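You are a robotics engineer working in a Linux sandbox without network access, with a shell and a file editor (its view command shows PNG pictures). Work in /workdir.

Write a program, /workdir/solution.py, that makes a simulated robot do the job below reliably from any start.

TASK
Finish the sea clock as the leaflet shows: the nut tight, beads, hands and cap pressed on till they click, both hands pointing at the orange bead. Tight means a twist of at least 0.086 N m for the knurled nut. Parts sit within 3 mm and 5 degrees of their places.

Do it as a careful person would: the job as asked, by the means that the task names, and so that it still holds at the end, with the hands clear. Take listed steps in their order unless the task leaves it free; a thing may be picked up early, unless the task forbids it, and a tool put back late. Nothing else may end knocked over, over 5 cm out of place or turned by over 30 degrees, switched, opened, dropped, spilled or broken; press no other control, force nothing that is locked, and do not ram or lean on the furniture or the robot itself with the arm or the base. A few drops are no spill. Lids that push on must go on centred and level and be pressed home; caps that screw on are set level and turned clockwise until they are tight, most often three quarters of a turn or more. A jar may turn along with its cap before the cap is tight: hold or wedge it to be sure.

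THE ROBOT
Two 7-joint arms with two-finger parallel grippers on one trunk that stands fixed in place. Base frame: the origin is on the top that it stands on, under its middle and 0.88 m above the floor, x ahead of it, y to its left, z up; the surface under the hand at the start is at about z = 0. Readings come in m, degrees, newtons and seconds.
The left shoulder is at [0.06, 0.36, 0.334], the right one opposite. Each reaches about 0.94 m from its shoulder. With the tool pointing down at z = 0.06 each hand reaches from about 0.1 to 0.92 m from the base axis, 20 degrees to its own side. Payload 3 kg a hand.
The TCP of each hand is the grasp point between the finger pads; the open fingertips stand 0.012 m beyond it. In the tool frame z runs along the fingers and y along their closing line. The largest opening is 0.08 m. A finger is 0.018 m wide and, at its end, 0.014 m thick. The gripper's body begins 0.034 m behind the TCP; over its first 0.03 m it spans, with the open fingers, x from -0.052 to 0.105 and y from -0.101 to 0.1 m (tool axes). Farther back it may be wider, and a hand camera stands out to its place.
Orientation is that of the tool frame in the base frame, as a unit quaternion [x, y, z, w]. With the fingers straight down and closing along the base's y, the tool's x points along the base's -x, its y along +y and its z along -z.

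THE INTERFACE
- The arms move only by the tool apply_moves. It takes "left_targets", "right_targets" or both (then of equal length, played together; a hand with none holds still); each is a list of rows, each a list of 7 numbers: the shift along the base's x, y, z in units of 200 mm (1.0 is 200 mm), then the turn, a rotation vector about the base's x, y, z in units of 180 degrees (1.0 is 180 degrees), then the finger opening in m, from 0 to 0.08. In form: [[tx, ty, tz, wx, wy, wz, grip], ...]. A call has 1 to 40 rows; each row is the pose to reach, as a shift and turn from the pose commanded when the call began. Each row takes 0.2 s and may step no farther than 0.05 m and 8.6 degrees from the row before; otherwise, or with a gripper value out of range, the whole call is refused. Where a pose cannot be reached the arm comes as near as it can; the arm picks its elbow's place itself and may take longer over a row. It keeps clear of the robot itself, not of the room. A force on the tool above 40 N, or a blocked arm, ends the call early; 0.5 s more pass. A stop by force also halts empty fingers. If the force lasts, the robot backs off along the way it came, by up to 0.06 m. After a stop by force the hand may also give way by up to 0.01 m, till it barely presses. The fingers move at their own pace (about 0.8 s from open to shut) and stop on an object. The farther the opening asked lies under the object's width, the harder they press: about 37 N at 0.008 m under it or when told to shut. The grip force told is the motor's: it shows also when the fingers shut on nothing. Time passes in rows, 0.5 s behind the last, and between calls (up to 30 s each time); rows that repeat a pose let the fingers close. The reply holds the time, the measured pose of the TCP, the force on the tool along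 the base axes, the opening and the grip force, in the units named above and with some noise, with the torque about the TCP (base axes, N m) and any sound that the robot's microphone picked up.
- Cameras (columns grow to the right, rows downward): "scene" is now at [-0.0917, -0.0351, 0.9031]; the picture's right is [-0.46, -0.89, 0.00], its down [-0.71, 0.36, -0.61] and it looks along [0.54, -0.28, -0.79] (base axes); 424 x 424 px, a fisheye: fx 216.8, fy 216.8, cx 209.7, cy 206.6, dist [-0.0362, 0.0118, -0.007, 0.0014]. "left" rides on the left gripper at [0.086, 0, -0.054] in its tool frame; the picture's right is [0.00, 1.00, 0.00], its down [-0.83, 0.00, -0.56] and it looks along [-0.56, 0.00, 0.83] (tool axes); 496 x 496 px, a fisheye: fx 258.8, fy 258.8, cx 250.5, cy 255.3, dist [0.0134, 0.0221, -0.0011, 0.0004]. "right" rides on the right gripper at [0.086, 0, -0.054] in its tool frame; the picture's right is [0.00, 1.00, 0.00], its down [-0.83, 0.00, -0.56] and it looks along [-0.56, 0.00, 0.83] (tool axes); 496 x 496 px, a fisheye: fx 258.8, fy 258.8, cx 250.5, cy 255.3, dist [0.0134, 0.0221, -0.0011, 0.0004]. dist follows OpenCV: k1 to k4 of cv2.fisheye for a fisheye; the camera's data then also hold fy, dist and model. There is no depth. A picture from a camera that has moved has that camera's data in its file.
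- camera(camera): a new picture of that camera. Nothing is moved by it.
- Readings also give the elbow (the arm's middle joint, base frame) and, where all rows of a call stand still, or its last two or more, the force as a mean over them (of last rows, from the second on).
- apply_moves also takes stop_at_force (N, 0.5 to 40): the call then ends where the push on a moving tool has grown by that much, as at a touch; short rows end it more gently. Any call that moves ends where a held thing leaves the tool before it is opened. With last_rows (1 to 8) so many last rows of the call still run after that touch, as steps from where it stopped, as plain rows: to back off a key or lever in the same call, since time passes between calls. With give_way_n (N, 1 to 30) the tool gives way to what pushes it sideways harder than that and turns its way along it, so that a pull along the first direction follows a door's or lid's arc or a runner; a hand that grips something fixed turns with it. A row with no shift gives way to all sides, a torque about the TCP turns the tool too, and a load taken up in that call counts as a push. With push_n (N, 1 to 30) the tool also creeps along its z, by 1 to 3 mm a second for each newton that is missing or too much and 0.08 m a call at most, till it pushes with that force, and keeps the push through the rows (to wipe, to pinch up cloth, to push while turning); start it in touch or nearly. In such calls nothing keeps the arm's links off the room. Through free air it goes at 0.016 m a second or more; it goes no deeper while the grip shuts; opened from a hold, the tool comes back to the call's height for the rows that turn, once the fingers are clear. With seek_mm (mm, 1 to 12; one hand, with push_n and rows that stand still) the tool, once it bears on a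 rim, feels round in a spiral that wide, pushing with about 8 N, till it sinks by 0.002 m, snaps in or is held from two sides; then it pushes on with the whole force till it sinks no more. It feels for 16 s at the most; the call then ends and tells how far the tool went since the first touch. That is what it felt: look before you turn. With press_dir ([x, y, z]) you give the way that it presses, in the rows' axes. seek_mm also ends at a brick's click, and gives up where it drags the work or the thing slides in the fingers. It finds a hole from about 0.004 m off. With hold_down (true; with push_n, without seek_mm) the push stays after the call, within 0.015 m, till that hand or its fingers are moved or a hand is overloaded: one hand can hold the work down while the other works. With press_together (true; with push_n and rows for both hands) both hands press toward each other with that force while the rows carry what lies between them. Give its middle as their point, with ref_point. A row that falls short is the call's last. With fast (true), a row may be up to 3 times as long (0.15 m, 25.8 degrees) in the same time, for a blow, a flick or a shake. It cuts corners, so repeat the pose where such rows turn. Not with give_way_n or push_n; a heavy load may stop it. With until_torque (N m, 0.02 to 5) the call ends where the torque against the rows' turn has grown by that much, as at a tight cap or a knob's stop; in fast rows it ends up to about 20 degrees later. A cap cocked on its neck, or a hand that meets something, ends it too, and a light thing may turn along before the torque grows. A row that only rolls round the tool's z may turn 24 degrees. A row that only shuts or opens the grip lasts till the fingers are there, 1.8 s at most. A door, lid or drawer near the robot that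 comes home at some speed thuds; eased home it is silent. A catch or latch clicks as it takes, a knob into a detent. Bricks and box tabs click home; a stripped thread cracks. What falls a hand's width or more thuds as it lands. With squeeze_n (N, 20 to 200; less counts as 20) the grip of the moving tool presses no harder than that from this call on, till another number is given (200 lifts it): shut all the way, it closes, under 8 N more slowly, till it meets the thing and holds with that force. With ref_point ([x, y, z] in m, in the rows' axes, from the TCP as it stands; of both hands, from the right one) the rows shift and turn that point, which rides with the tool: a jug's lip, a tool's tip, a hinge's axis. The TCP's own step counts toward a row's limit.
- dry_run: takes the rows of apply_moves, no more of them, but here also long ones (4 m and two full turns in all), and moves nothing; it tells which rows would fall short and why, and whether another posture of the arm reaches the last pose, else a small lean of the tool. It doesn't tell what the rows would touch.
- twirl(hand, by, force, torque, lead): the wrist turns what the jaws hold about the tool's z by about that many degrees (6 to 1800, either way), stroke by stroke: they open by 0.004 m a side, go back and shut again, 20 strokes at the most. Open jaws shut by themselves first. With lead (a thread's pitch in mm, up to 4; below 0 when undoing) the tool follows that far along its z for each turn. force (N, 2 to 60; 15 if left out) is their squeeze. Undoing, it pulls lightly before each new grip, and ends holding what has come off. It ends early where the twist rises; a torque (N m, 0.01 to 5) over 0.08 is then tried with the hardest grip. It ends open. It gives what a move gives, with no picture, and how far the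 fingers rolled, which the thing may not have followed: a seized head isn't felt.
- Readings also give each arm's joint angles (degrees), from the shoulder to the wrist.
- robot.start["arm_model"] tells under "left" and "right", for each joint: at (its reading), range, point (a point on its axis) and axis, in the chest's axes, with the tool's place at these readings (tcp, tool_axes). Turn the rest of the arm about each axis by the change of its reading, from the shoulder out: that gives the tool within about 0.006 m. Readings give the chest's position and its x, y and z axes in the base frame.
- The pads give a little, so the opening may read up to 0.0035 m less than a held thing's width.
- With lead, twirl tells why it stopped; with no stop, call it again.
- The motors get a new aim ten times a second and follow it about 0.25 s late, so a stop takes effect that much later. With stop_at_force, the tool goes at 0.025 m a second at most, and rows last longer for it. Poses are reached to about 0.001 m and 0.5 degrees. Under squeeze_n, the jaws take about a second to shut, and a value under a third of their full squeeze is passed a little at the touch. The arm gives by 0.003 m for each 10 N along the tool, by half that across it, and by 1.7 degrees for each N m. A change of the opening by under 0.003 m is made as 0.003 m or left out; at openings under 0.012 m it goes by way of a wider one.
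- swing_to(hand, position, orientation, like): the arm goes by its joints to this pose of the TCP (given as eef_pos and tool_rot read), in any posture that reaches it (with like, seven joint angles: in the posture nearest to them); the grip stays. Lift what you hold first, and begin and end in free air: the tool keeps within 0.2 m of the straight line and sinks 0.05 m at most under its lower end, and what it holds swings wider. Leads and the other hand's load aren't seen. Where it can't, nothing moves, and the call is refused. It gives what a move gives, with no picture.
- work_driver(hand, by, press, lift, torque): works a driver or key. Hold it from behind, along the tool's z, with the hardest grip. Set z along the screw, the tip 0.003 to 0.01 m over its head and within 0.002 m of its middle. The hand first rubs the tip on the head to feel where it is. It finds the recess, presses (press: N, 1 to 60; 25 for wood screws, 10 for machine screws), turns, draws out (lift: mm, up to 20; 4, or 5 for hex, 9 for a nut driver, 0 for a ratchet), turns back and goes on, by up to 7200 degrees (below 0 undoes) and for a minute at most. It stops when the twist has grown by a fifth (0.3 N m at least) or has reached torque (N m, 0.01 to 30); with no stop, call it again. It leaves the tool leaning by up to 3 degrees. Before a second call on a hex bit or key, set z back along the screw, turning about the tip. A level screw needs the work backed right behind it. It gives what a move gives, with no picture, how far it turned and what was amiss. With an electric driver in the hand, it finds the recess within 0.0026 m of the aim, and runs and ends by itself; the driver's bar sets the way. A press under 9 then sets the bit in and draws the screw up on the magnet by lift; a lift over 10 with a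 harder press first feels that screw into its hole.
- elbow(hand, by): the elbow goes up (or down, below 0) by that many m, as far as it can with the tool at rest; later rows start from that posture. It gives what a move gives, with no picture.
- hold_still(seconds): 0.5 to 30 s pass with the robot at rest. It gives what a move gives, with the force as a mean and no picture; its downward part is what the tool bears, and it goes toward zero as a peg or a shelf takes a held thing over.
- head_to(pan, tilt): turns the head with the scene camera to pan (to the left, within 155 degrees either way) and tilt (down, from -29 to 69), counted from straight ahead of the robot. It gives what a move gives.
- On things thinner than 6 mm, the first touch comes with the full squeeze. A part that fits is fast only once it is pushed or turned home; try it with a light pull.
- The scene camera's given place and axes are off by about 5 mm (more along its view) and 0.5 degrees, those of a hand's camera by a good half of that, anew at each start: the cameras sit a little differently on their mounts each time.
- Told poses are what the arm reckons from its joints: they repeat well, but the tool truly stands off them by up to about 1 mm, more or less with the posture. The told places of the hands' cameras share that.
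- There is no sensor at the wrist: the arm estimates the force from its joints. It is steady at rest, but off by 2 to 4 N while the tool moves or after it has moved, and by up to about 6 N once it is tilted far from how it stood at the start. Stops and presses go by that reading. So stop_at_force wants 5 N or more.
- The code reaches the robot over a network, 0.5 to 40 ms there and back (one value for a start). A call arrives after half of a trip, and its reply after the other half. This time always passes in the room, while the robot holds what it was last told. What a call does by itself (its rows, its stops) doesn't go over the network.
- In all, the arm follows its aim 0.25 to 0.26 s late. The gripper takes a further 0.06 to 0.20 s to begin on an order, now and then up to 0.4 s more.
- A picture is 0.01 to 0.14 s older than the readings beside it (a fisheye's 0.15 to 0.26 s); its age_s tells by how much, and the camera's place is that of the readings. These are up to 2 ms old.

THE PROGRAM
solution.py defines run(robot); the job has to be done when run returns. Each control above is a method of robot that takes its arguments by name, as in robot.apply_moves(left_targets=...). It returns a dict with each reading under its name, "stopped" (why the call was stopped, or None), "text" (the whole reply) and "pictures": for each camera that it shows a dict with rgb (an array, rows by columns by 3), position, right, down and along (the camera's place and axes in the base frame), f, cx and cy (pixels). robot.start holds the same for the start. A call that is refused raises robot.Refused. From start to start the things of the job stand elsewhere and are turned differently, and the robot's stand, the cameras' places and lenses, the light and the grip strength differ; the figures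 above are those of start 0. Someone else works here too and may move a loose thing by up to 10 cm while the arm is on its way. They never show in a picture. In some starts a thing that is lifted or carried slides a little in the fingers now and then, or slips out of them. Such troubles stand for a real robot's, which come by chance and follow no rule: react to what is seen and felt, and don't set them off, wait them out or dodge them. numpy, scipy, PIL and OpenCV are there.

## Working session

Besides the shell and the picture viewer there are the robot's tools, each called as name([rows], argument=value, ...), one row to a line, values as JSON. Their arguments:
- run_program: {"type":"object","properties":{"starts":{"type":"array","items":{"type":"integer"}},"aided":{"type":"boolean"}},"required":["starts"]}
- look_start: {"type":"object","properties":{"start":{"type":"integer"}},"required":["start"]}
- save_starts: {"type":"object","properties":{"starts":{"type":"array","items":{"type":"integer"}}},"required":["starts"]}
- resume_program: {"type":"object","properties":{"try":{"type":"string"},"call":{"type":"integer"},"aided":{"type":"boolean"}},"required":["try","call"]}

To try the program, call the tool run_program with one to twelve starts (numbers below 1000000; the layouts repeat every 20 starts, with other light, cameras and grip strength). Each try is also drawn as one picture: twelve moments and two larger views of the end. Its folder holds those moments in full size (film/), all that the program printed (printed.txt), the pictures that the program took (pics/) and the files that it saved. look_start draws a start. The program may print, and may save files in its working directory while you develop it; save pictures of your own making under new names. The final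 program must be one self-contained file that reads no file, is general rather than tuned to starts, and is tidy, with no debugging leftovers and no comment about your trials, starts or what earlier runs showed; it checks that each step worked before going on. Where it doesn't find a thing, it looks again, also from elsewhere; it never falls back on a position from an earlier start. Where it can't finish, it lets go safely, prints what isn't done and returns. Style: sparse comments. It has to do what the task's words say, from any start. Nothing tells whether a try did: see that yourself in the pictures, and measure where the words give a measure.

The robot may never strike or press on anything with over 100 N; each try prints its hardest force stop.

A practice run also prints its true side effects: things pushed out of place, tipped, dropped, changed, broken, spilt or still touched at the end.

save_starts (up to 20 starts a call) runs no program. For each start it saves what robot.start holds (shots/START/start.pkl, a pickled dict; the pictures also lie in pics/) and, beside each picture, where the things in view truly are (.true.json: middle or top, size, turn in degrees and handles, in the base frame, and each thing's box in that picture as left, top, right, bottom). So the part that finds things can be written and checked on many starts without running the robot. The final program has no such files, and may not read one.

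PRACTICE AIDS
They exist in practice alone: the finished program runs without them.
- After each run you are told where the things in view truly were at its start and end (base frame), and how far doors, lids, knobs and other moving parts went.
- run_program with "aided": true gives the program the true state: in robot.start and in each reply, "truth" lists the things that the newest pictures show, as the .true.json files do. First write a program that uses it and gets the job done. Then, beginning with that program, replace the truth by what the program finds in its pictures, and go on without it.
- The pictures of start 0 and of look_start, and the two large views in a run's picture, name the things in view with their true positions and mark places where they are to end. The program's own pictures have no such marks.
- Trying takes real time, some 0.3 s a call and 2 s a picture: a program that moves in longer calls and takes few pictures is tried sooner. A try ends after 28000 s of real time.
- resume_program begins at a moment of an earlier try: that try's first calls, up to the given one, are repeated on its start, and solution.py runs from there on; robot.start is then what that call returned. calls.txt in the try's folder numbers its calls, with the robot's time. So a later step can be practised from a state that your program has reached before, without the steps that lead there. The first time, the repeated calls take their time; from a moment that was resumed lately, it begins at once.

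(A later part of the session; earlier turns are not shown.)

```bash
cd /workdir && cat src/n_plan.py src/p_eyes.py
```

```text
PITCHES = (0, 15, -15, 30, -23, 45, -29)
YAWS, ROLLS = range(-180, 180, 15), range(-180, 180, 5)
# A hand's hub is eight-sided: it keeps its direction in the fingers only when it is taken by its flats.
FLATS = (-157.5, -22.5, 22.5, 157.5)
FINGER_GAP, BODY_GAP = 0.0008, 0.004
Plan = namedtuple('Plan', 'arm grasp end')


def tip_depth(pitch):
    """How far the lowest corner of a finger lies under the TCP."""
    return 0.012 * np.cos(np.radians(pitch)) + 0.009 * abs(np.sin(np.radians(pitch)))


class Grasp:
    """A way to take a part from above; shift moves the fingers along their width."""

    def __init__(self, part, yaw, pitch, shift=0.0, floor=0.0):
        toe = min(0.0035 if part.upright and not pitch else 0.002, part.kind.height - 0.0045)
        z = max(part.ground + toe, floor + 0.0012) + tip_depth(pitch)
        sure = part.upright and part.score > CLEAR
        self.part, self.opening = part, round(float(np.hypot(2 * part.kind.radius, 0 if sure else part.kind.height)) + 0.008, 3)
        self.pose = Pose(at_height(part.centre, z) + shift * heading(yaw), yaw, pitch)

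    def turned(self, yaw, pitch):
        return attitude(yaw, pitch) @ attitude(*self.pose[1:]).T

    def bringing(self, centre, yaw, pitch):
        """The hand's pose with the part's middle at centre."""
        return Pose(centre + self.turned(yaw, pitch) @ (self.pose.p - self.part.centre), yaw, pitch)

    def carried(self, arm):
        """Where the part's middle is in that arm's hand."""
        return arm.aim + arm.aim_R @ attitude(*self.pose[1:]).T @ (self.part.centre - self.pose.p)

    def lean(self, pitch):
        """By how many degrees the part is off upright with the hand at that pitch."""
        up = (self.turned(0, pitch) @ self.part.axis)[2]
        return np.degrees(np.arccos(np.clip(up if self.part.kind.domed or self.part.kind.blade else abs(up), -1, 1)))


class Planner:
    """Chooses arms and poses; those that have failed are shunned."""

    def __init__(self, watch):
        self.watch, self.scene, self.shunned = watch, watch.scene, []

    def fits(self, arm, pose, room, opening):
        return (not any(arm is other and flat_distance(pose.p, bad.p) < 0.01 and abs(wrap(pose.yaw - bad.yaw)) < 20
                        and pose.pitch == bad.pitch for other, bad in self.shunned)
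                and arm.can_be(pose, room, opening, FINGER_GAP, BODY_GAP))

    def grasps(self, part, pitches):
        """(cost, grasp) for each way to take the part that leaves room for the hand, the best first."""
        room, found = self.scene.room(but=part.centre), []
        floors = [z for z in self.scene.grounds(part.kind, part.centre) if z < max(part.centre[2], part.ground + 0.004)]
        lying = abs(part.axis[2]) < 0.98
        base = bearing(part.blade if part.blade is not None else part.axis if lying else heading(0))
        rolls, shifts = ROLLS if part.blade is None else FLATS, (0.0, 0.003, -0.003, 0.006, -0.006)
        for roll, pitch, shift, floor in product(rolls, pitches, shifts, floors):
            grasp = Grasp(part, base + roll, pitch, shift, floor)
            finger_gap, body_gap = room.gaps(grasp.pose.p, attitude(base + roll, pitch), grasp.opening)
            if finger_gap > FINGER_GAP and body_gap > BODY_GAP:
                skew = abs(wrap(roll, 180)) * lying
                cost = min(skew, 105 - skew) / 12 + abs(pitch) / 60 + (abs(shift) / 0.004) ** 2 + max(floor - part.ground, 0) / 0.002
                found.append((cost - min(finger_gap, 0.003) / 0.002 - min(body_gap, 0.02) / 0.008, grasp))
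        now = self.watch.arm.pose.yaw
        return sorted(found, key=lambda f: f[0] + abs(wrap(f[1].pose.yaw - now)) / 1000)

    def stances(self, seat):
        """The most upright pitch at which a seat can be worked, and the yaws open to each arm, the best first."""
        clock = self.scene.clock
        part, room = Part(seat.kind, 1, seat.centre(clock)), self.scene.room(but=seat.centre(clock))

        def cost(pose):
            R = attitude(*pose[1:])
            return flat_distance(pose.p + R @ EYE, clock.centre) - 8 * min(room.gaps(pose.p, R, 0.03)[1], 0.025)

        for pitch in PITCHES:
            grasps = [Grasp(part, yaw, pitch, floor=clock.centre[2]) for yaw in YAWS]
            grasps.sort(key=lambda grasp: cost(grasp.pose) + abs(grasp.pose.yaw) / 2e4)
            yaws = {arm: [g.pose.yaw for g in grasps if self.fits(arm, g.pose, room, g.opening)]
                    for arm in self.watch.by_turns()}
            if any(yaws.values()):
                return pitch, {arm: ways for arm, ways in yaws.items() if ways}
        raise Failed('no arm can get at its place')

    def to_seat(self, part, seat):
        """A plan that takes the part straight to its seat, or None."""
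        pitch, yaws = self.stances(seat)
        centre, room = seat.centre(self.scene.clock), self.scene.room(but=part.centre)
        grasps = self.grasps(part, [pitch]) if part.upright and part.score > CLEAR else []
        pointed = part.blade is not None
        if pointed:
            grasps = [(cost, grasp) for cost, grasp in grasps if heading(grasp.pose.yaw) @ part.blade < 0]
        for best in (1, 99):
            for arm in yaws:
                for cost, grasp in grasps:
                    if cost < grasps[0][0] + best and self.fits(arm, grasp.pose, room, grasp.opening):
                        for yaw in [grasp.pose.yaw + self.scene.clock.noon - bearing(part.blade)] if pointed else yaws[arm]:
                            end = grasp.bringing(centre, yaw, pitch)
                            if self.fits(arm, end._replace(p=end.p + 0.003 * UP), self.scene.room(but=centre), grasp.opening):
                                return Plan(arm, grasp, end)
        return None

    def free_spots(self, part, seat):
        """Places on the board from which the seat's arm could take the part, the roomiest first."""
        pitch, takers = self.stances(seat)
        board, posts = self.scene.board, self.scene.room(but=part.centre).posts
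        spots = [board.at(x, y) for x in np.arange(-0.06, 0.061, 0.02) for y in np.arange(-0.25, 0.251, 0.02)]
        space = [(np.linalg.norm(posts[:, :2] - spot[:2], axis=1) - posts[:, 2]).min() for spot in spots]
        order = np.argsort([abs(board.local(spot)[0]) / 8 + flat_distance(spot, seat.centre(self.scene.clock)) / 15
                            - min(gap, 0.06) for spot, gap in zip(spots, space)])
        return [spots[k] for k in order if space[k] > 0.025 and any(
            arm.chain.inverse(at_height(spots[k], TRAVEL_Z) + 0.015 * side * unit(spots[k] - arm.chain.shoulder), 0, pitch) is not None
            for arm in takers for side in [np.sign(flat_distance(spots[k], arm.chain.shoulder) - 0.5)])][:25]

    def lay_down(self, arm, grasp, pitch, spots):
        """A pose in which the arm can set the part down at one of the spots, or None."""
        part, room = grasp.part, self.scene.room(but=grasp.part.centre)
        for spot, yaw in product(spots, (90, -90, 0, 45, -45, 135, -135, 180)):
            Q = grasp.turned(yaw, pitch)
            laid = Part(part.kind, 1, spot + (part.kind.depth(Q @ part.axis) + 0.0005) * UP, Q @ part.axis,
                        None if part.blade is None else Q @ part.blade)
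            end = grasp.bringing(laid.centre, yaw, pitch)
            end = end._replace(p=at_height(end.p, max(end.p[2], BOARD_Z + tip_depth(pitch) + 0.001)))
            blade = at_height(laid.centre, BOARD_Z + 0.004) + (laid.along_blade() - laid.centre) * [1, 1, 0]
            if (room.distances(blade) > 0.003).all() and room.gaps(end.p, attitude(yaw, pitch), 0.03)[1] > BODY_GAP:
                if self.fits(arm, end, room, grasp.opening):
                    return end
        return None

    def to_board(self, part, seat):
        """A plan that sets the part down on the board, as nearly upright as can be, or None."""
        spots, room = self.free_spots(part, seat), self.scene.room(but=part.centre)
        options = [(cost + grasp.lean(pitch) / 20 + abs(pitch) / 60, grasp, pitch)
                   for cost, grasp in self.grasps(part, PITCHES) for pitch in PITCHES]
        able = {}
        for _, grasp, pitch in sorted(options, key=lambda option: option[0]):
            for arm in self.watch.by_turns():
                if (arm, grasp) not in able:
                    able[arm, grasp] = self.fits(arm, grasp.pose, room, grasp.opening)
                if able[arm, grasp] and able.get((arm, pitch), True):
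                    end = self.lay_down(arm, grasp, pitch, spots)
                    if end:
                        return Plan(arm, grasp, end)
                    able[arm, pitch] = False
        return None


class Watch:
    """Chooses the working arm and keeps the scene up to date with its camera."""

    def __init__(self, robot):
        self.arms = [Arm(robot, 'right'), Arm(robot, 'left')]
        self.arm, self.scene = self.arms[0], None

    def begin(self):
        """Finds the clock and the board."""
        for arm in self.arms:
            arm.move(arm.aim + [-0.03, 0, 0.06])
            arm.move(np.array([0.3, arm.aim[1], arm.aim[2] + 0.04]), step=0.03)
        idle = self.arms[1]
        idle.swing(idle.rest.p, attitude(0), idle.chain.inverse(*idle.rest))
        clock, view = self.overlook()
        guesses = [Board(p, 0) for p in grid(clock.centre + [0.012, 0, 0], 0.11, 0.12, 0.012).reshape(-1, 3)]
        board = fit_board([view], guesses, 0.014)
        if board is None:
            raise Failed('the board was not found')
        self.scene = Scene(board, clock)
        self.calibrate()
        view.correct(self.arm.mount)
        self.scene.board = fit_board([view], [board], 0.008) or board
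        return self.scene

    def overlook(self):
        """Looks for the clock from high up."""
        arm = self.arm
        for y in (0.0, 0.08, -0.08, 0.15, -0.15):
            for _ in range(2):
                p = np.array([0.3, y, 0.3])
                q = arm.chain.inverse(p, 0, 25)
                if q is None or not arm.swing(p, attitude(0, 25), q):
                    break
                view = arm.look()
                clock = spot_clock(view)
                if clock is None:
                    break
                y, before = np.clip(clock.centre[1], -0.15, 0.15), y
                if abs(y - before) < 0.1:
                    return clock, view
        raise Failed('the clock was not found')

    def calibrate(self):
        """Finds how the camera sits on the hand, from the clock's dots as they show from all round."""
        arm, scene = self.arm, self.scene
        arm.open(0.08)
        for _ in range(3):
            centre, out = scene.clock.centre, bearing(scene.clock.centre - arm.chain.shoulder)
            views = []
            for roll, pitch, side in ((-60, 0, 0), (-15, 30, 0), (-5, 0, 1), (5, 0, -1), (60, 30, 0), (100, 0, 0), (180, 0, 0)):
                yaw = out + arm.chain.sense * roll
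                p = at_height(centre, TRAVEL_Z + pitch / 2000) + pitch / 1500 * heading(yaw) + 0.06 * side * heading(yaw + 90)
                poses = [Pose(p + k * heading(out), yaw, pitch) for k in np.arange(0, 0.13, 0.02)]
                views += filter(None, [arm.look_from(poses, scene.room())])
            fit = fit_mount(views, centre, arm.mount)
            if fit:
                scene.clock, arm.mount, arm.calibrated = *fit, True
                return
            self.search_clock()
        raise Failed('the clock does not show clearly')

    def use(self, arm):
        if arm is not self.arm:
            if not self.arm.travel(self.arm.rest, self.scene.room()):
                raise Failed(f'the {self.arm.hand} arm cannot make way')
            self.arm = arm
        if not arm.calibrated:
            self.calibrate()

    def by_turns(self):
        return sorted(self.arms, key=lambda arm: arm is not self.arm)

    def survey(self, attempt=0):
        """Pictures the board from a zigzag of places, later also the cloth at its ends, and lists the parts."""
        self.find_clock()
        board, room, views = self.scene.board, self.scene.room(), []
        spots = [(0.0 if (k + attempt) % 2 else 0.05, y) for k, y in enumerate(np.linspace(-0.26, 0.26, 11))]
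        for arm in self.by_turns():
            for x, y in spots[::1 if self.arm.aim[1] < board.centre[1] else -1]:
                poses = [Pose(board.at(x + dx, y, 0.135), 0, pitch + more)
                         for pitch in [0 if x else 20] for more, dx in ((0, 0), (10, 0.01), (10, 0.03))]
                if any(arm.can_be(pose, room, 0.08, 0.014, 0.014) for pose in poses):
                    self.use(arm)
                    arm.open(0.08)
                    views.append(arm.look_from(poses, room))
                    spots.remove((x, y))
        for y, x in product((-0.33, 0.33), (-0.15, -0.08, -0.01, 0.06)) if attempt else ():
            views.append(self.glance(board.at(x, y)))
        self.scene.scan([view for view in views if view])
        log('SCAN', *['\n      %s' % part for part in self.scene.parts[:14]])

    def glance(self, p, aside=(0.0, 0.0, 0.0)):
        """A close picture of p, if possible by an arm that can also work there, or None."""
        def handy(arm):
            out = bearing(p - arm.chain.shoulder)
            return all(arm.chain.inverse(at_height(p, z), out) is not None for z in (p[2], TRAVEL_Z))

        for arm in sorted(self.by_turns(), key=handy, reverse=True):
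            if any(arm.can_be(pose, self.scene.room(), 0.08, 0.014, 0.014) for pose in arm.lookouts(p, self.scene.board, aside)):
                self.use(arm)
                arm.open(0.08)
                view = arm.look_at(p, self.scene.room(), aside)
                if view:
                    return view
        return None

    def inspect(self, guess, desperate):
        """What lies at a guessed part's place, seen from close by, or None."""
        scene, colour, p = self.scene, guess.kind.colour, guess.centre
        views = [self.glance(p)]
        if views[0] is None:
            return None
        part = scene.measure(colour, views, p, 0.009, rough=guess.blade is not None)
        plain = part.upright and part.score > 0.6 and part.ground > 0.005 and scene.board.inset(part.centre) > 0.007
        if colour == 'pale' or not plain:
            p, inward = part.centre if part.score > CLEAR else p, bearing(scene.board.centre - p)
            views += filter(None, [self.arm.look_at(p, scene.room(), 0.075 * heading(inward + a)) for a in (-110, 0, 110)])
            part = scene.measure(colour, views, p, 0.007)
        log('INSPECT', guess.kind.name, np.round(guess.centre * 1000), '%.2f' % guess.score, '->', part)
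        if part.score > CLEAR:
            return part
        if colour != 'pale':
            return part if desperate and part.score > FAINT else None
        odd = scene.standing_out(views, grid(at_height(part.centre, 0), 0.03, 0.03, 0.001))
        log('  odd', odd[26:35, 26:35].max(), np.median(odd))
        if part.score > FAINT + 0.05 or scene.board.inset(part.centre) < 0 and odd[26:35, 26:35].max() > 0.3 + np.median(odd):
            return Part(WHITE, FAINT, at_height(part.centre, part.ground + WHITE.height / 2))
        return None

    def find(self, kind):
        """A loose part of that kind, or a pale thing on the cloth that may be one."""
        scene = self.scene
        for attempt in range(4):
            if attempt or not scene.parts:
                self.survey(attempt)
            guesses = [part for part in scene.parts if part.kind.colour == kind.colour]
            for guess in sorted(guesses, key=lambda part: (part.score < CLEAR, part.kind is not kind, -part.score)):
                part = self.inspect(guess, attempt > 1)
                scene.parts.remove(guess)
                if part:
                    scene.parts.append(part)
                    if part.kind is kind or part.score < CLEAR:
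                        return part
                elif guess.score > 0.6 and not attempt:
                    break
                elif attempt < 2:
                    scene.mirages.append(guess.centre)
        scene.mirages = []
        raise Setback('it was not found')

    def track(self, view, reach=0.005, twist=5):
        """Fits the clock afresh to a view; tells whether it showed well enough for that."""
        clock = self.scene.clock
        for reach, twist in ((reach, twist), (0.002, 1.5)):
            dots = find_dots(view, clock, reach, twist)
            if len(dots) < 4:
                log('TRACK few dots', len(dots))
                return False
            clock, _, misses = fit_clock([(view, dots)], clock)
        log('TRACK', np.round(clock.centre * 1000, 2), round(clock.noon, 2), np.round(misses, 1))
        if (misses < 0.8).sum() < 4:
            return False
        self.scene.clock = clock
        return True

    def search_clock(self):
        high = [Pose(np.array([0.3, np.clip(self.scene.clock.centre[1], -y, y), 0.3]), 0, 25) for y in (0.15, 0)]
        view = self.arm.look_from(high, self.scene.room())
        self.scene.clock = view and spot_clock(view) or self.scene.clock

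    def find_clock(self):
        """Looks at the clock from above, and from high up if it is no longer in its place."""
        for aside in (0 * UP, 0.04 * heading(0), 0.04 * heading(120), 0.04 * heading(240)):
            view = self.arm.look_at(self.scene.clock.centre, self.scene.room(), aside)
            if view and self.track(view, 0.012, 12):
                return
            self.search_clock()
        raise Failed('the clock was lost from sight')
```

```bash
cd /workdir && cat src/r_job.py
```

```text
LOOSE = {WASHER: 0.003, NUT: 0.006}
TWIST = 0.14


class Job:
    """Puts the parts on one by one; every action is followed by a look at what it did."""

    def __init__(self, robot):
        self.watch, self.refusal = Watch(robot), robot.Refused
        self.scene = self.planner = self.held = None

    @property
    def arm(self):
        return self.watch.arm

    def go_over(self, pose):
        """Travels to above the pose and makes sure that the way down is in reach."""
        arm = self.arm
        above = pose._replace(p=at_height(pose.p, TRAVEL_Z))
        if not (arm.travel(above, self.scene.room()) and arm.can_follow(arm.rows(pose.p))):
            self.planner.shunned.append((arm, pose))
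            raise Setback('the arm does not get there')

    def pick(self, plan):
        self.watch.use(plan.arm)
        arm, grasp, scene = plan.arm, plan.grasp, self.scene
        part, p = grasp.part, grasp.pose.p
        log('PICK', arm.hand, part, np.round(p * 1000, 1), grasp.pose[1:], 'END', np.round(plan.end.p * 1000, 1), plan.end[1:])
        arm.open(grasp.opening)
        self.go_over(grasp.pose)
        arm.lift(p[2] + 0.036)
        view = arm.look()
        score, centre, _ = fit_part(part.kind, [view], part.centre, [part.ground], 0.004, part.axis[None])
        trust = np.array([0.5 * ramp(unit(view.eye - centre)[2], 0.5, 0.7), 1, 0]) * (score > CLEAR)
        log('NEAR', '%.2f' % score, np.round((centre - part.centre) @ turn(UP, grasp.pose.yaw) * 1000, 1), np.round(trust, 1))
        if part.score > CLEAR and score < 0.25:
            scene.parts = []
            raise Setback('it is no longer there')
        axes = turn(UP, grasp.pose.yaw)
        p = p + axes @ (trust * ((centre - part.centre) @ axes))
        arm.move(p + 0.017 * UP)
        flat_washer = part.kind is WASHER and abs(part.ground - PEG_Z) > 0.002
        if arm.move(p - 0.003 * flat_washer * UP, step=0.003, stop_at_force=7) and arm.pos[2] > p[2] + 0.003:
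            self.planner.shunned.append((arm, grasp.pose))
            scene.parts = []
            raise Setback('something is under the fingers')
        if not arm.shut(20 if part.kind is WASHER else 60):
            scene.pass_over(part)
            raise Setback('the fingers shut on nothing')
        self.held = grasp
        scene.parts.remove(part)
        if part.kind is WASHER and not flat_washer:
            scene.peg = part.centre
        arm.lift(TRAVEL_Z, step=0.01)

    def let_go(self):
        self.arm.open(self.held.opening)
        self.held = None
        self.arm.lift(TRAVEL_Z, step=0.01)

    def put_down(self, end):
        arm, grasp = self.arm, self.held
        self.go_over(end)
        arm.move(end.p + 0.016 * UP)
        arm.move(end.p, step=0.002, stop_at_force=6)
        centre = end.p + grasp.turned(*end[1:]) @ (grasp.part.centre - grasp.pose.p)
        self.let_go()
        blade = None if grasp.part.blade is None else grasp.turned(*end[1:]) @ grasp.part.blade
        self.scene.parts.append(Part(grasp.part.kind, 2.0, centre, UP, blade))

    def fetch(self, seat):
        """Takes the seat's part, by way of the board where it has to be stood up or passed to the other arm."""
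        for _ in range(10):
            part = self.watch.find(seat.kind)
            plan = self.planner.to_seat(part, seat)
            if plan:
                self.pick(plan)
                return plan.end
            plan = self.planner.to_board(part, seat)
            if plan:
                self.pick(plan)
                self.put_down(plan.end)
            else:
                self.scene.pass_over(part)
                if part.score > CLEAR:
                    raise Setback('no arm can take it where it lies')
        raise Setback('it does not come to stand upright')

    def place(self, seat):
        end, scene = self.fetch(seat), self.scene
        self.go_over(end)
        self.brought = True
        if not self.watch.track(self.arm.look()):
            self.watch.find_clock()
            self.go_over(self.held.bringing(seat.centre(scene.clock), *end[1:]))
        if seat.kind.blade:
            self.point_blade(seat, 60)
        home = self.arm.aim + seat.centre(scene.clock) - self.held.carried(self.arm)
        self.arm.move(at_height(home, TRAVEL_Z))
        self.arm.move(home + (seat.top - seat.rise + 0.003) * UP, step=0.012)
        self.lower(seat, home)

    def point_blade(self, seat, reach):
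        """Rolls the held hand about its hub until the blade points at twelve o'clock."""
        arm = self.arm
        for _ in range(3):
            view, hub = arm.look(), self.held.carried(arm)
            self.watch.track(view)
            noon = self.scene.clock.noon
            score, blade = fit_blade(seat.kind, [view], hub - BLADE_DROP * UP, [0], noon + np.arange(-reach, reach, 3))
            off = wrap(bearing(blade) - noon)
            log('POINT %.2f %.1f' % (score, off))
            if score < 0.4:
                raise Setback('its blade does not show')
            if abs(off) > 0.5:
                arm.move(hub + turn(UP, -off) @ (arm.aim - hub), roll=-off, rate=5)
            if abs(off) < 3:
                return
        raise Setback('it does not follow the fingers')

    def lower(self, seat, home):
        """Feels the held part down its pin, presses it as hard as the grip safely can if it is a push fit, and lets go."""
        arm, loose = self.arm, home[2] + LOOSE.get(seat.kind, 0.0018)
        arm.move(at_height(home, loose), step=0.002, stop_at_force=6)
        if seat.kind.blade and 'snap' not in arm.heard:
            self.point_blade(seat, 15)
        for _ in range(2):
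            if arm.pos[2] > loose + 0.0015:
                arm.seek()
        if arm.pos[2] > home[2] + max(seat.top - seat.rise - 0.003, 0.004):
            raise Setback('it does not find its pin')
        if seat.kind not in LOOSE and arm.pos[2] < loose + 0.0015:
            arm.press(13, home[2] - 0.0018)
        self.let_go()

    def stand_over(self, seat, rise, opening):
        """Goes above a part on its seat, with the clock fitted afresh; gives the grasp that would take it."""
        pitch, yaws = self.planner.stances(seat)
        arm = next(iter(yaws))
        self.watch.use(arm)
        arm.open(opening)
        for _ in range(2):
            part = Part(seat.kind, 1, seat.centre(self.scene.clock) + rise * UP)
            grasp = Grasp(part, yaws[arm][0], pitch, floor=self.scene.clock.centre[2])
            if flat_distance(arm.aim, part.centre) > 0.002 or np.abs(arm.aim_R - attitude(*grasp.pose[1:])).max() > 0.02:
                self.go_over(grasp.pose)
                if not self.watch.track(arm.look()):
                    self.watch.find_clock()
        arm.move(at_height(grasp.pose.p, TRAVEL_Z))
        return grasp

    def take_again(self, seat, rise):
        grasp = self.stand_over(seat, rise, 2 * seat.kind.radius + 0.01)
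        self.arm.move(grasp.pose.p + 0.016 * UP)
        self.arm.move(grasp.pose.p, step=0.003, stop_at_force=7)
        self.held = grasp
        if not self.arm.shut(60):
            raise Setback('the fingers shut on nothing')
        return grasp.pose.p - rise * UP

    def press(self, seat, rise, force):
        """Presses on the part with the fingertips, which straddle the spindle; gives how far over its seat it feels."""
        grasp = self.stand_over(seat, rise, 0.012 if seat.kind is NUT else 0.008 if seat.kind.blade else 0.0)
        top = seat.centre(self.scene.clock)[2] + seat.kind.height / 2 + tip_depth(grasp.pose.pitch)
        self.arm.move(at_height(grasp.pose.p, top + max(rise, 0.002) + 0.008), step=0.012)
        self.arm.lift(top - 0.002, step=0.002, stop_at_force=6)
        felt = self.arm.press(force, top - 0.005) - top
        log('FELT %.1f' % (1000 * felt))
        self.arm.lift(TRAVEL_Z, step=0.008)
        return felt

    def screw(self, seat, rise):
        """Runs the nut down its thread and tightens it; tells whether it took the twist and sits on the washer."""
        self.take_again(seat, rise)
        for _ in range(5):
            if self.arm.twirl(900, torque=0.06)['stopped']:
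                break
        tight = 'torque' in (self.arm.twirl(24, torque=TWIST)['stopped'] or '')
        self.let_go()
        return tight and self.press(seat, 0.006, 8) < 0.002

    def look_at_seat(self, seat):
        """How far the part stands over its seat, or None if it is not on its pin, and how far a hand points off."""
        arm, scene, score = self.arm, self.scene, 0
        for attempt in range(3):
            centre = seat.centre(scene.clock)
            if attempt or flat_distance(arm.aim, centre) > 0.01:
                view = self.watch.glance(centre, 0.085 * heading(scene.clock.noon + 90 + 120 * attempt))
            else:
                view = arm.look()
            if view and self.watch.track(view):
                rises = np.arange(seat.rise - 0.004, seat.top + 0.001, 0.0003)
                score, rise = fit_on_pin(seat.kind, view, seat.foot(scene.clock), rises)
                rise -= seat.rise
                log('SEAT', seat, '%.2f' % score, np.round(rise * 1000, 1))
                if score > 0.4:
                    if not seat.kind.blade:
                        return rise, 0.0
                    fit, blade = fit_blade(seat.kind, [view], seat.centre(scene.clock) + (rise - BLADE_DROP) * UP)
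                    log('BLADE %.2f %.1f' % (fit, wrap(bearing(blade) - scene.clock.noon)))
                    return rise, wrap(bearing(blade) - scene.clock.noon)
            elif attempt:
                self.watch.find_clock()
        return None, 0.0

    def mount(self, seat):
        fast = upset = self.brought = False
        for _ in range(14):
            try:
                if upset:
                    upset = self.recover(seat)
                rise, off = self.look_at_seat(seat) if self.brought else (None, 0.0)
                if rise is None:
                    fast, self.brought = seat.kind is WASHER, False
                    self.place(seat)
                elif rise > {WASHER: 0.0025, NUT: 0.009}.get(seat.kind, 0.006):
                    self.lower(seat, self.take_again(seat, rise))
                elif not fast:
                    fast = self.screw(seat, rise) if seat.kind is NUT else self.press(seat, rise, 29) < 0.001
                elif abs(off) > 4.5:
                    raise Failed(f'it points {off:.0f} degrees off')
                else:
                    return
            except (Setback, self.refusal) as setback:
                print(f'{seat}: {setback}')
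                log('SETBACK', seat, setback)
                upset = True
            fast = fast or seat.kind is not NUT and any('snap' in arm.heard for arm in self.watch.arms)
            for arm in self.watch.arms:
                arm.heard = ''
        raise Failed('it would not go on')

    def recover(self, seat):
        """Sets down what the hand holds and lifts the hand clear."""
        arm = self.arm
        if arm.holding:
            end = self.planner.lay_down(arm, self.held, self.held.pose.pitch, self.planner.free_spots(self.held.part, seat))
            if end:
                self.put_down(end)
        elif self.held:
            self.scene.parts = []
        self.held = None
        arm.open(max(arm.grip, 0.03))
        arm.lift(max(arm.aim[2], TRAVEL_Z), step=0.012)

    def run(self):
        self.scene = self.watch.begin()
        self.planner = Planner(self.watch)
        while self.scene.to_do:
            log('=========', self.scene.to_do[0])
            self.mount(self.scene.to_do[0])
            self.scene.to_do.pop(0)

    def withdraw(self):
        if self.scene:
            if self.scene.to_do:
                self.recover(self.scene.to_do[0])
            self.arm.travel(self.arm.rest, self.scene.room())


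def run(robot):
    job = Job(robot)
    for step in (job.run, job.withdraw):
        try:
            step()
        except (Failed, Setback, robot.Refused) as trouble:
            print('Stopped:', trouble)
    to_do = job.scene.to_do if job.scene else SEATS
    print('Not done: ' + ', '.join(map(str, to_do)) if to_do else 'The clock is finished.')
```

```bash
cd /workdir && cat src/f_parts.py; cat dev/plantest.py dev/spy.py dev/main.py build.sh dev/show.sh
```

```text
class Kind:
    """A sort of round part, by its profile; a mirror-like one shows its colour only where it reflects the ceiling."""

    def __init__(self, name, colour, radius, height, shoulder=0.0, blade=0.0, mirror=False):
        self.name, self.colour, self.radius, self.height = name, colour, radius, height
        self.domed, self.blade, self.mirror = shoulder > 0, blade, mirror
        arc = np.linspace(0, np.pi / 2, 7)
        self.r = np.r_[radius, radius, radius - shoulder * (1 - np.cos(arc))]
        self.h = np.r_[-height / 2, -height / 2, height / 2 - shoulder * (1 - np.sin(arc))]
        self.slope = np.r_[-np.pi / 2, 0, arc]

    def outline(self, axis, sight, across):
        """Points round the part's picture, as complex numbers."""
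        side = unit(np.cross(axis, sight + 1e-6))
        turns = np.linspace(0, 2 * np.pi, 48, endpoint=False)[:, None, None]
        radial = np.cos(turns) * side + np.sin(turns) * np.cross(axis, side)
        points = self.r[:, None] * radial + self.h[:, None] * axis
        if self.mirror:
            normals = np.cos(self.slope)[:, None] * radial + np.sin(self.slope)[:, None] * axis
            facing = normals @ sight
            points = points[(facing < 0) & (sight[2] - 2 * facing * normals[..., 2] > -0.2)]
        z = (points @ across / (1 + points @ sight / 0.16)).ravel()
        hull = cv2.convexHull(np.float32(np.c_[z.real, z.imag] * 1e3), returnPoints=False).ravel()
        z = z[np.r_[hull, hull[0]]]
        run = np.r_[0, np.cumsum(np.abs(np.diff(z)))]
        return np.interp(np.linspace(0, run[-1], 48, endpoint=False), run, z)

    def depth(self, axes):
        """How far the part's middle stands over what it lies on."""
        up = np.asarray(axes)[..., 2:]
        return (self.r * np.sqrt(np.clip(1 - up ** 2, 0, 1)) - self.h * up).max(-1)


WASHER = Kind('washer', 'black', 0.0112, 0.003)
NUT = Kind('nut', 'brass', 0.0121, 0.009)
ORANGE = Kind('orange bead', 'orange', 0.0079, 0.0124, shoulder=0.003)
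WHITE = Kind('white bead', 'pale', 0.0075, 0.0124, shoulder=0.003)
SHORT = Kind('short hand', 'black', 0.0076, 0.009, blade=0.046)
LONG = Kind('long hand', 'red', 0.0076, 0.009, blade=0.07)
CAP = Kind('cap', 'pale', 0.0066, 0.012, shoulder=0.003, mirror=True)
BLADE_DROP = 0.0035


class Patch:
    """What a view shows round a point, redrawn square to the line of sight, to be matched with a part along some axes."""
    STEP = 0.0003

    def __init__(self, view, kind, axes, centre, half):
        self.kind, self.axes, self.centre, self.sight = kind, axes, centre, unit(centre - view.eye)
        self.range = np.linalg.norm(centre - view.eye)
        self.margin = 1.4 * self.range / view.f[0]
        right = unit(np.cross(self.sight, view.R[:, 1]))
        down = np.cross(self.sight, right)
        self.across = right + 1j * down
        flat = grid([0, 0, 0], half, half, self.STEP)
        points = centre + flat[..., 1:2] * right + flat[..., :1] * down
        self.rgb = view.sample(points)
        self.alike, self.light = view.sample(points, view.alike(kind.colour)), tones(blur(self.rgb, 1.2))[..., 2]
        gy, gx = np.gradient(self.light - blur(self.light, 6), self.STEP * 1000)
        self.edges = (gx + 1j * gy) ** 2 / (cv2.dilate(gx ** 2 + gy ** 2, np.ones((5, 5))) + 0.025 ** 2)
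        self.outlines = np.array([kind.outline(axis, self.sight, self.across) for axis in axes])
        self.normals = 1j * np.exp(1j * np.angle(np.roll(self.outlines, 1, axis=1) - np.roll(self.outlines, -1, axis=1)))

    def at(self, image, z):
        middle = len(image) // 2
        i, j = (np.clip(np.rint(v / self.STEP).astype(int) + middle, 0, 2 * middle) for v in (z.imag, z.real))
        return image[i, j]

    def score(self, centres, slack=1):
        """How well the colours follow the part's outline, and whether its hole and streaks are where they should be."""
        scale = self.range / (self.range + (centres - self.centre) @ self.sight)[..., None]
        middle = ((centres - self.centre) @ self.across)[..., None] * scale
        outline, normals = middle + self.outlines * scale, self.normals
        inside, outside = (self.at(self.alike, outline + s * self.margin * normals) for s in (-slack, slack))
        edges = (self.at(self.edges, outline) * normals.conj() ** 2).real
        score = (inside - outside + 0.5 * inside * outside * edges).mean(-1)
        facing, along = self.axes @ self.sight, (self.axes @ self.across)[:, None]
        spin = np.exp(1j * np.angle(along))
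        if self.kind.domed:
            end = middle - np.sign(facing)[:, None] * along * self.kind.height / 2
            flanks = self.at(self.light, end + spin * [0.004j, -0.004j]).min(-1)
            hole = flanks - self.at(self.light, end + spin * [0, 0.0019j, -0.0019j]).min(-1)
            hole = np.clip(hole - 0.35, -0.1 - 0.25 * (facing > 0.7), 0.4)
            score = score + 0.5 * hole * np.sign(facing) * ramp(np.abs(facing), 0.2, 0.45)
        if self.kind.mirror:
            core = 0.45 * outline[..., ::3] + 0.55 * outline.mean(-1, keepdims=True)
            streaks = -(self.at(self.edges, core) * spin.conj() ** 2).real.mean(-1)
            score = score + 0.45 * (streaks - 0.22) * (1 - self.axes[:, 2] ** 2)
        return score


def tilted(tilt, azimuth):
    return np.sin(np.radians(tilt)) * heading(azimuth) + np.cos(np.radians(tilt)) * UP


ANY_WAY = np.array([UP, -UP] + [tilted(90, a) for a in range(0, 360, 15)]
                   + [tilted(t, a) for t in (25, 45, 65, 135) for a in range(0, 360, 20)])
STEADY = 26


def fit_part(kind, views, guess, grounds, reach, axes=ANY_WAY):
    """The (score, middle, axis) that best explain the views, for a part that lies on one of the ground heights."""
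    start = at_height(guess, np.mean(grounds) + kind.height / 2)
    patches = [Patch(view, kind, axes, start, reach + kind.radius + 0.006 + np.ptp(grounds) / 2) for view in views]
    places = np.concatenate([grid(at_height(guess, z), reach, reach, 0.001).reshape(-1, 3) for z in grounds])
    centres = places[:, None] + kind.depth(axes)[:, None] * UP
    coarse = sum(patch.score(centres) for patch in patches).argmax(0)
    nudges = grid([0, 0, 0], 0.0012, 0.0012, 0.0003).reshape(-1, 1, 3)
    centres = centres[coarse, np.arange(len(axes))] + nudges
    scores = np.array([patch.score(centres) for patch in patches]) - 2e4 * (nudges ** 2).sum(-1)
    steady = np.abs(np.sin(2 * np.arccos(axes[:, 2]))) < 0.1
    total = scores.max(1).mean(0) - 0.04 * ~steady
    k = total.argmax()
    weights = np.exp(100 * (scores[..., k] - scores[..., k].max(1, keepdims=True)))
    return total[k], (weights / weights.sum(1, keepdims=True)).mean(0) @ centres[:, k], axes[k]


def fit_on_pin(kind, view, foot, rises):
    """The (score, rise) that best explain the view, for a part that is threaded on the pin at foot."""
    centres = foot + (rises[:, None] + kind.height / 2) * UP
    patch = Patch(view, kind, UP[None], centres.mean(0), np.ptp(rises) / 2 + kind.radius + 0.008)
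    scores = np.mean([patch.score(centres, slack) for slack in (1, 2, 3)], axis=0)
    return scores.max(), np.average(rises, weights=np.exp(40 * (scores - scores.max())))


def fit_blade(kind, views, root, slopes=(0,), pointings=range(0, 360, 3)):
    """The (score, direction) of a hand's blade, which starts near root and rises by one of the slopes."""
    stations, across = np.linspace(0.011, kind.blade - 0.005, 20), np.linspace(-0.009, 0.009, 19)
    profile = (1 - (across / 0.0037) ** 2) * np.exp(-0.5 * (across / 0.0037) ** 2)
    profile = (profile - profile.mean()) / 3.8

    def score(way, shift):
        points = root + stations[:, None, None] * way + (across[:, None] + shift) * unit(np.cross(way, UP))
        return np.mean([view.sample(points, view.alike(kind.colour)) @ profile for view in views])

    slope, pointing = max(product(slopes, pointings), key=lambda c: score(tilted(90 - c[0], c[1]), 0))
    ways = [tilted(90 - slope, pointing + d) for d in np.arange(-4, 4.1, 0.5)]
    way, shift = max(product(ways, np.linspace(-0.0012, 0.0012, 7)), key=lambda c: score(*c) - 5e3 * c[1] ** 2)
    return score(way, shift), way


class Part:
    """A loose part as it was last seen; blade is the direction in which a hand points."""

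    def __init__(self, kind, score, centre, axis=UP, blade=None):
        self.kind, self.score, self.centre, self.axis, self.blade = kind, score, centre, axis, blade
        self.upright, self.ground = axis[2] > 0.98, centre[2] - kind.depth(axis)

    def along_blade(self):
        if self.blade is None:
            return np.zeros((0, 3))
        return self.centre - BLADE_DROP * self.axis + np.arange(0.012, self.kind.blade, 0.004)[:, None] * self.blade

    def posts(self):
        body = [*self.centre[:2], self.kind.radius + 0.002 * (not self.upright), 2 * self.centre[2] - self.ground]
        return [body] + [[x, y, 0.004, z + 0.003] for x, y, z in self.along_blade()]
import sys; sys.path.insert(0,'/workdir/dev')
from lib import *
class Dummy:
    def __init__(s,start): s.start=start
def setup(s):
    import json
    start=pickle.load(open(f'/workdir/shots/{s}/start.pkl','rb')); T=start_truth(s)
    allt={t['name']:t for cam in ('scene','left','right') for t in json.load(open(f'/workdir/shots/{s}/pics/000_{cam}.true.json'))['things']}
    c=allt['clock face']; w=[t for t in T if t['name']=='washer'][0]
    yaw=w['yaw']+90; board=Board(np.array(w['centre'])-turn(UP,yaw)@[0.069,0.135,0],yaw)
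    W=Watch(Dummy(start)); W.scene=sc=Scene(board,Clock(at_height(c['centre'],FACE_Z),c['yaw']+90))
    for t in T:
        k=KIND[t['name']]; p=hub(t); g=PEG_Z if k is WASHER else float(sc.ground(p))
        if g==0 and p[2]>0.012: g=BOARD_Z
        sc.parts.append(Part(k,1,at_height(p,g+k.height/2),UP,heading(t['yaw']+90) if k.blade else None))
    return W,sc
if __name__=='__main__':
  for s in map(int,sys.argv[1:]) if sys.argv[1:] else range(20):
    W,sc=setup(s); P=Planner(W); out=[]; t0=time.time()
    for seat in SEATS:
        c=[p for p in sc.parts if p.kind is seat.kind]
        if not c: out.append('(no %s)'%seat.kind.name); sc.to_do.pop(0); continue
        part=c[0]; o=seat.kind.name[:2]+':'; sc.parts.remove(part)
        try:
            for k in range(4):
                sc.parts.append(part); plan=P.to_seat(part,seat); direct=plan is not None
                plan=plan or P.to_board(part,seat); sc.parts.remove(part)
                if not plan: raise Failed('no plan')
                W.arm=plan.arm; g=plan.grasp
                o+='%s%d%s'%(plan.arm.hand[0],g.pose.pitch,'' if direct else '/%d>'%plan.end.pitch)
                if direct: break
                Q=g.turned(*plan.end[1:]); cc=plan.end.p+Q@(part.centre-g.pose.p)
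                part=Part(part.kind,1,at_height(cc,BOARD_Z+part.kind.height/2),UP,None if part.blade is None else unit(at_height(Q@part.blade,0)))
            else: o+='LOOP'
        except Failed as e:
            o+='FAIL(%s %s)'%(str(e)[:14],np.round(sc.board.local(part.centre)*1000).astype(int).tolist()); sc.parts=[p for p in sc.parts if p is not part]
        out.append(o); sc.to_do.pop(0)
    print(s,np.round(sc.board.centre[:2]*1000),round(sc.board.yaw),' '.join(out),'%.0fs'%(time.time()-t0),flush=True)


import pickle
LOG, TAG, T0 = [], [''], time.time()
LOGFILE = open('log.txt', 'w')
def log(*a): print(*a, file=LOGFILE); LOGFILE.flush()
class Spy:
    """Logs every call; development only."""
    def __init__(s, robot):
        s.robot, s.start, s.Refused, s.n, s.state = robot, robot.start, robot.Refused, 0, robot.start
        s.truth = robot.start.get('truth')
    def __getattr__(s, name):
        def call(**kw):
            hand = kw.get('hand') or kw.get('camera') or ('left' if 'left_targets' in kw else 'right')
            try: r = getattr(s.robot, name)(**kw)
            except s.Refused as e:
                s.n += 1; log('   #%d' % s.n, name, hand[0], 'REFUSED', e, np.round(kw.get('position', []), 3)); raise
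            s.n += 1
            if r.get('truth'): s.truth = r['truth']
            if name == 'camera':
                v = dict(r['pictures'][hand]); v.update(hand=hand, tag=TAG[0], truth=r.get('truth'), n=s.n); v['rgb'] = np.asarray(v['rgb'], np.uint8)
                v['state'] = {k: x for k, x in s.state.items() if k not in ('pictures', 'truth', 'arm_model')}
                LOG.append(v); log('   #%d' % s.n, 'camera', hand[0], len(LOG) - 1, TAG[0])
            elif name == 'dry_run':
                if 'every row' not in r['text']: log('   #%d' % s.n, 'dry', r['text'][:200].replace('\n', ' | '))
            else:
                s.state = r
                keep = [l[:110] for l in r['text'].split('\n') if not l.startswith(('left_', 'right_', 'chest', 'head', 'left j', 'right j', 't:', 'stops so far'))]
                R = Rotation.from_quat(r[hand + '_tool_rot']).as_matrix()
                opts = {k: v for k, v in kw.items() if k not in ('hand', 'position', 'orientation', 'like', 'left_targets', 'right_targets')}
                log('   #%d' % s.n, name[:5], hand[0], 't%.0f/%.0f' % (r['t'], time.time() - T0), np.round(np.array(r[hand + '_eef_pos']) * 1000, 1).tolist(), 'yaw %.1f pitch %.1f' % (bearing(R[:, 1]) - 90, np.degrees(np.arcsin(R[2, 0]))),
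                      'F', r[hand + '_force'], 'Tz', r[hand + '_ft_torque'][2], 'w %.1f' % (1000 * r[hand + '_grip_width']), opts or '', keep or '')
            return r
        return call
def things(r, name=None):
    t = r['things'] if isinstance(r, dict) else r
    return [x for x in t if name is None or x['name'] == name]
def dump(): pickle.dump(LOG, open('views.pkl', 'wb'))
def finish(job):
    W = job.watch; META = {a.hand: a.mount for a in W.arms}
    if W.scene: META.update(board=(W.scene.board.centre, W.scene.board.yaw), clock_right=(W.scene.clock.centre, W.scene.clock.noon))
    LOG.append(dict(tag='meta', **META)); dump()
Part.__str__ = lambda p: '%s %.2f %s T%d%s%s' % (p.kind.name, p.score, np.round(p.centre * 1000, 1).tolist(), np.degrees(np.arccos(np.clip(p.axis[2], -1, 1))), '' if p.upright else ' az %d' % bearing(p.axis), '' if p.blade is None else ' pt %.1f' % bearing(p.blade))
_run, _Job, JOBS = run, Job, []
def Job(robot):
    JOBS.append(_Job(robot)); return JOBS[0]
def run(robot):
    try:
        _run(Spy(robot))
    finally:
        finish(JOBS[0]); log('END', time.process_time(), time.time() - T0)
#!/bin/bash
cd /workdir; cat src/[a-y]_*.py dev/spy.py dev/${1:-main}.py > solution.py; python -c "import solution"
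#!/bin/bash
# usage: show.sh RUN [FROM_REGEX [N [all]]]
f=$(ls -d runs/$1*/ | head -1)log.txt
if [ -n "$4" ]; then X='^zzz'; else X=' swing \| camera '; fi
awk "/${2:-.}/{f=1} f" $f | grep -v '^left_\|^right_\|^chest\|^head\|^t: \|^fingers rolled\|^strokes\|^stopped: ' | grep -v "$X" | sed "s/np.float64//g; s/'stop_at_force'/saf/; s/'squeeze_n'/sq/; s/, 'press_dir': \[0, 0, -1\]//; s/   #/#/; s/ apply / /; s/ pitch / p/; s/ yaw / y/; s/, /,/g" | cut -c1-210 | head -${3:-100}
```

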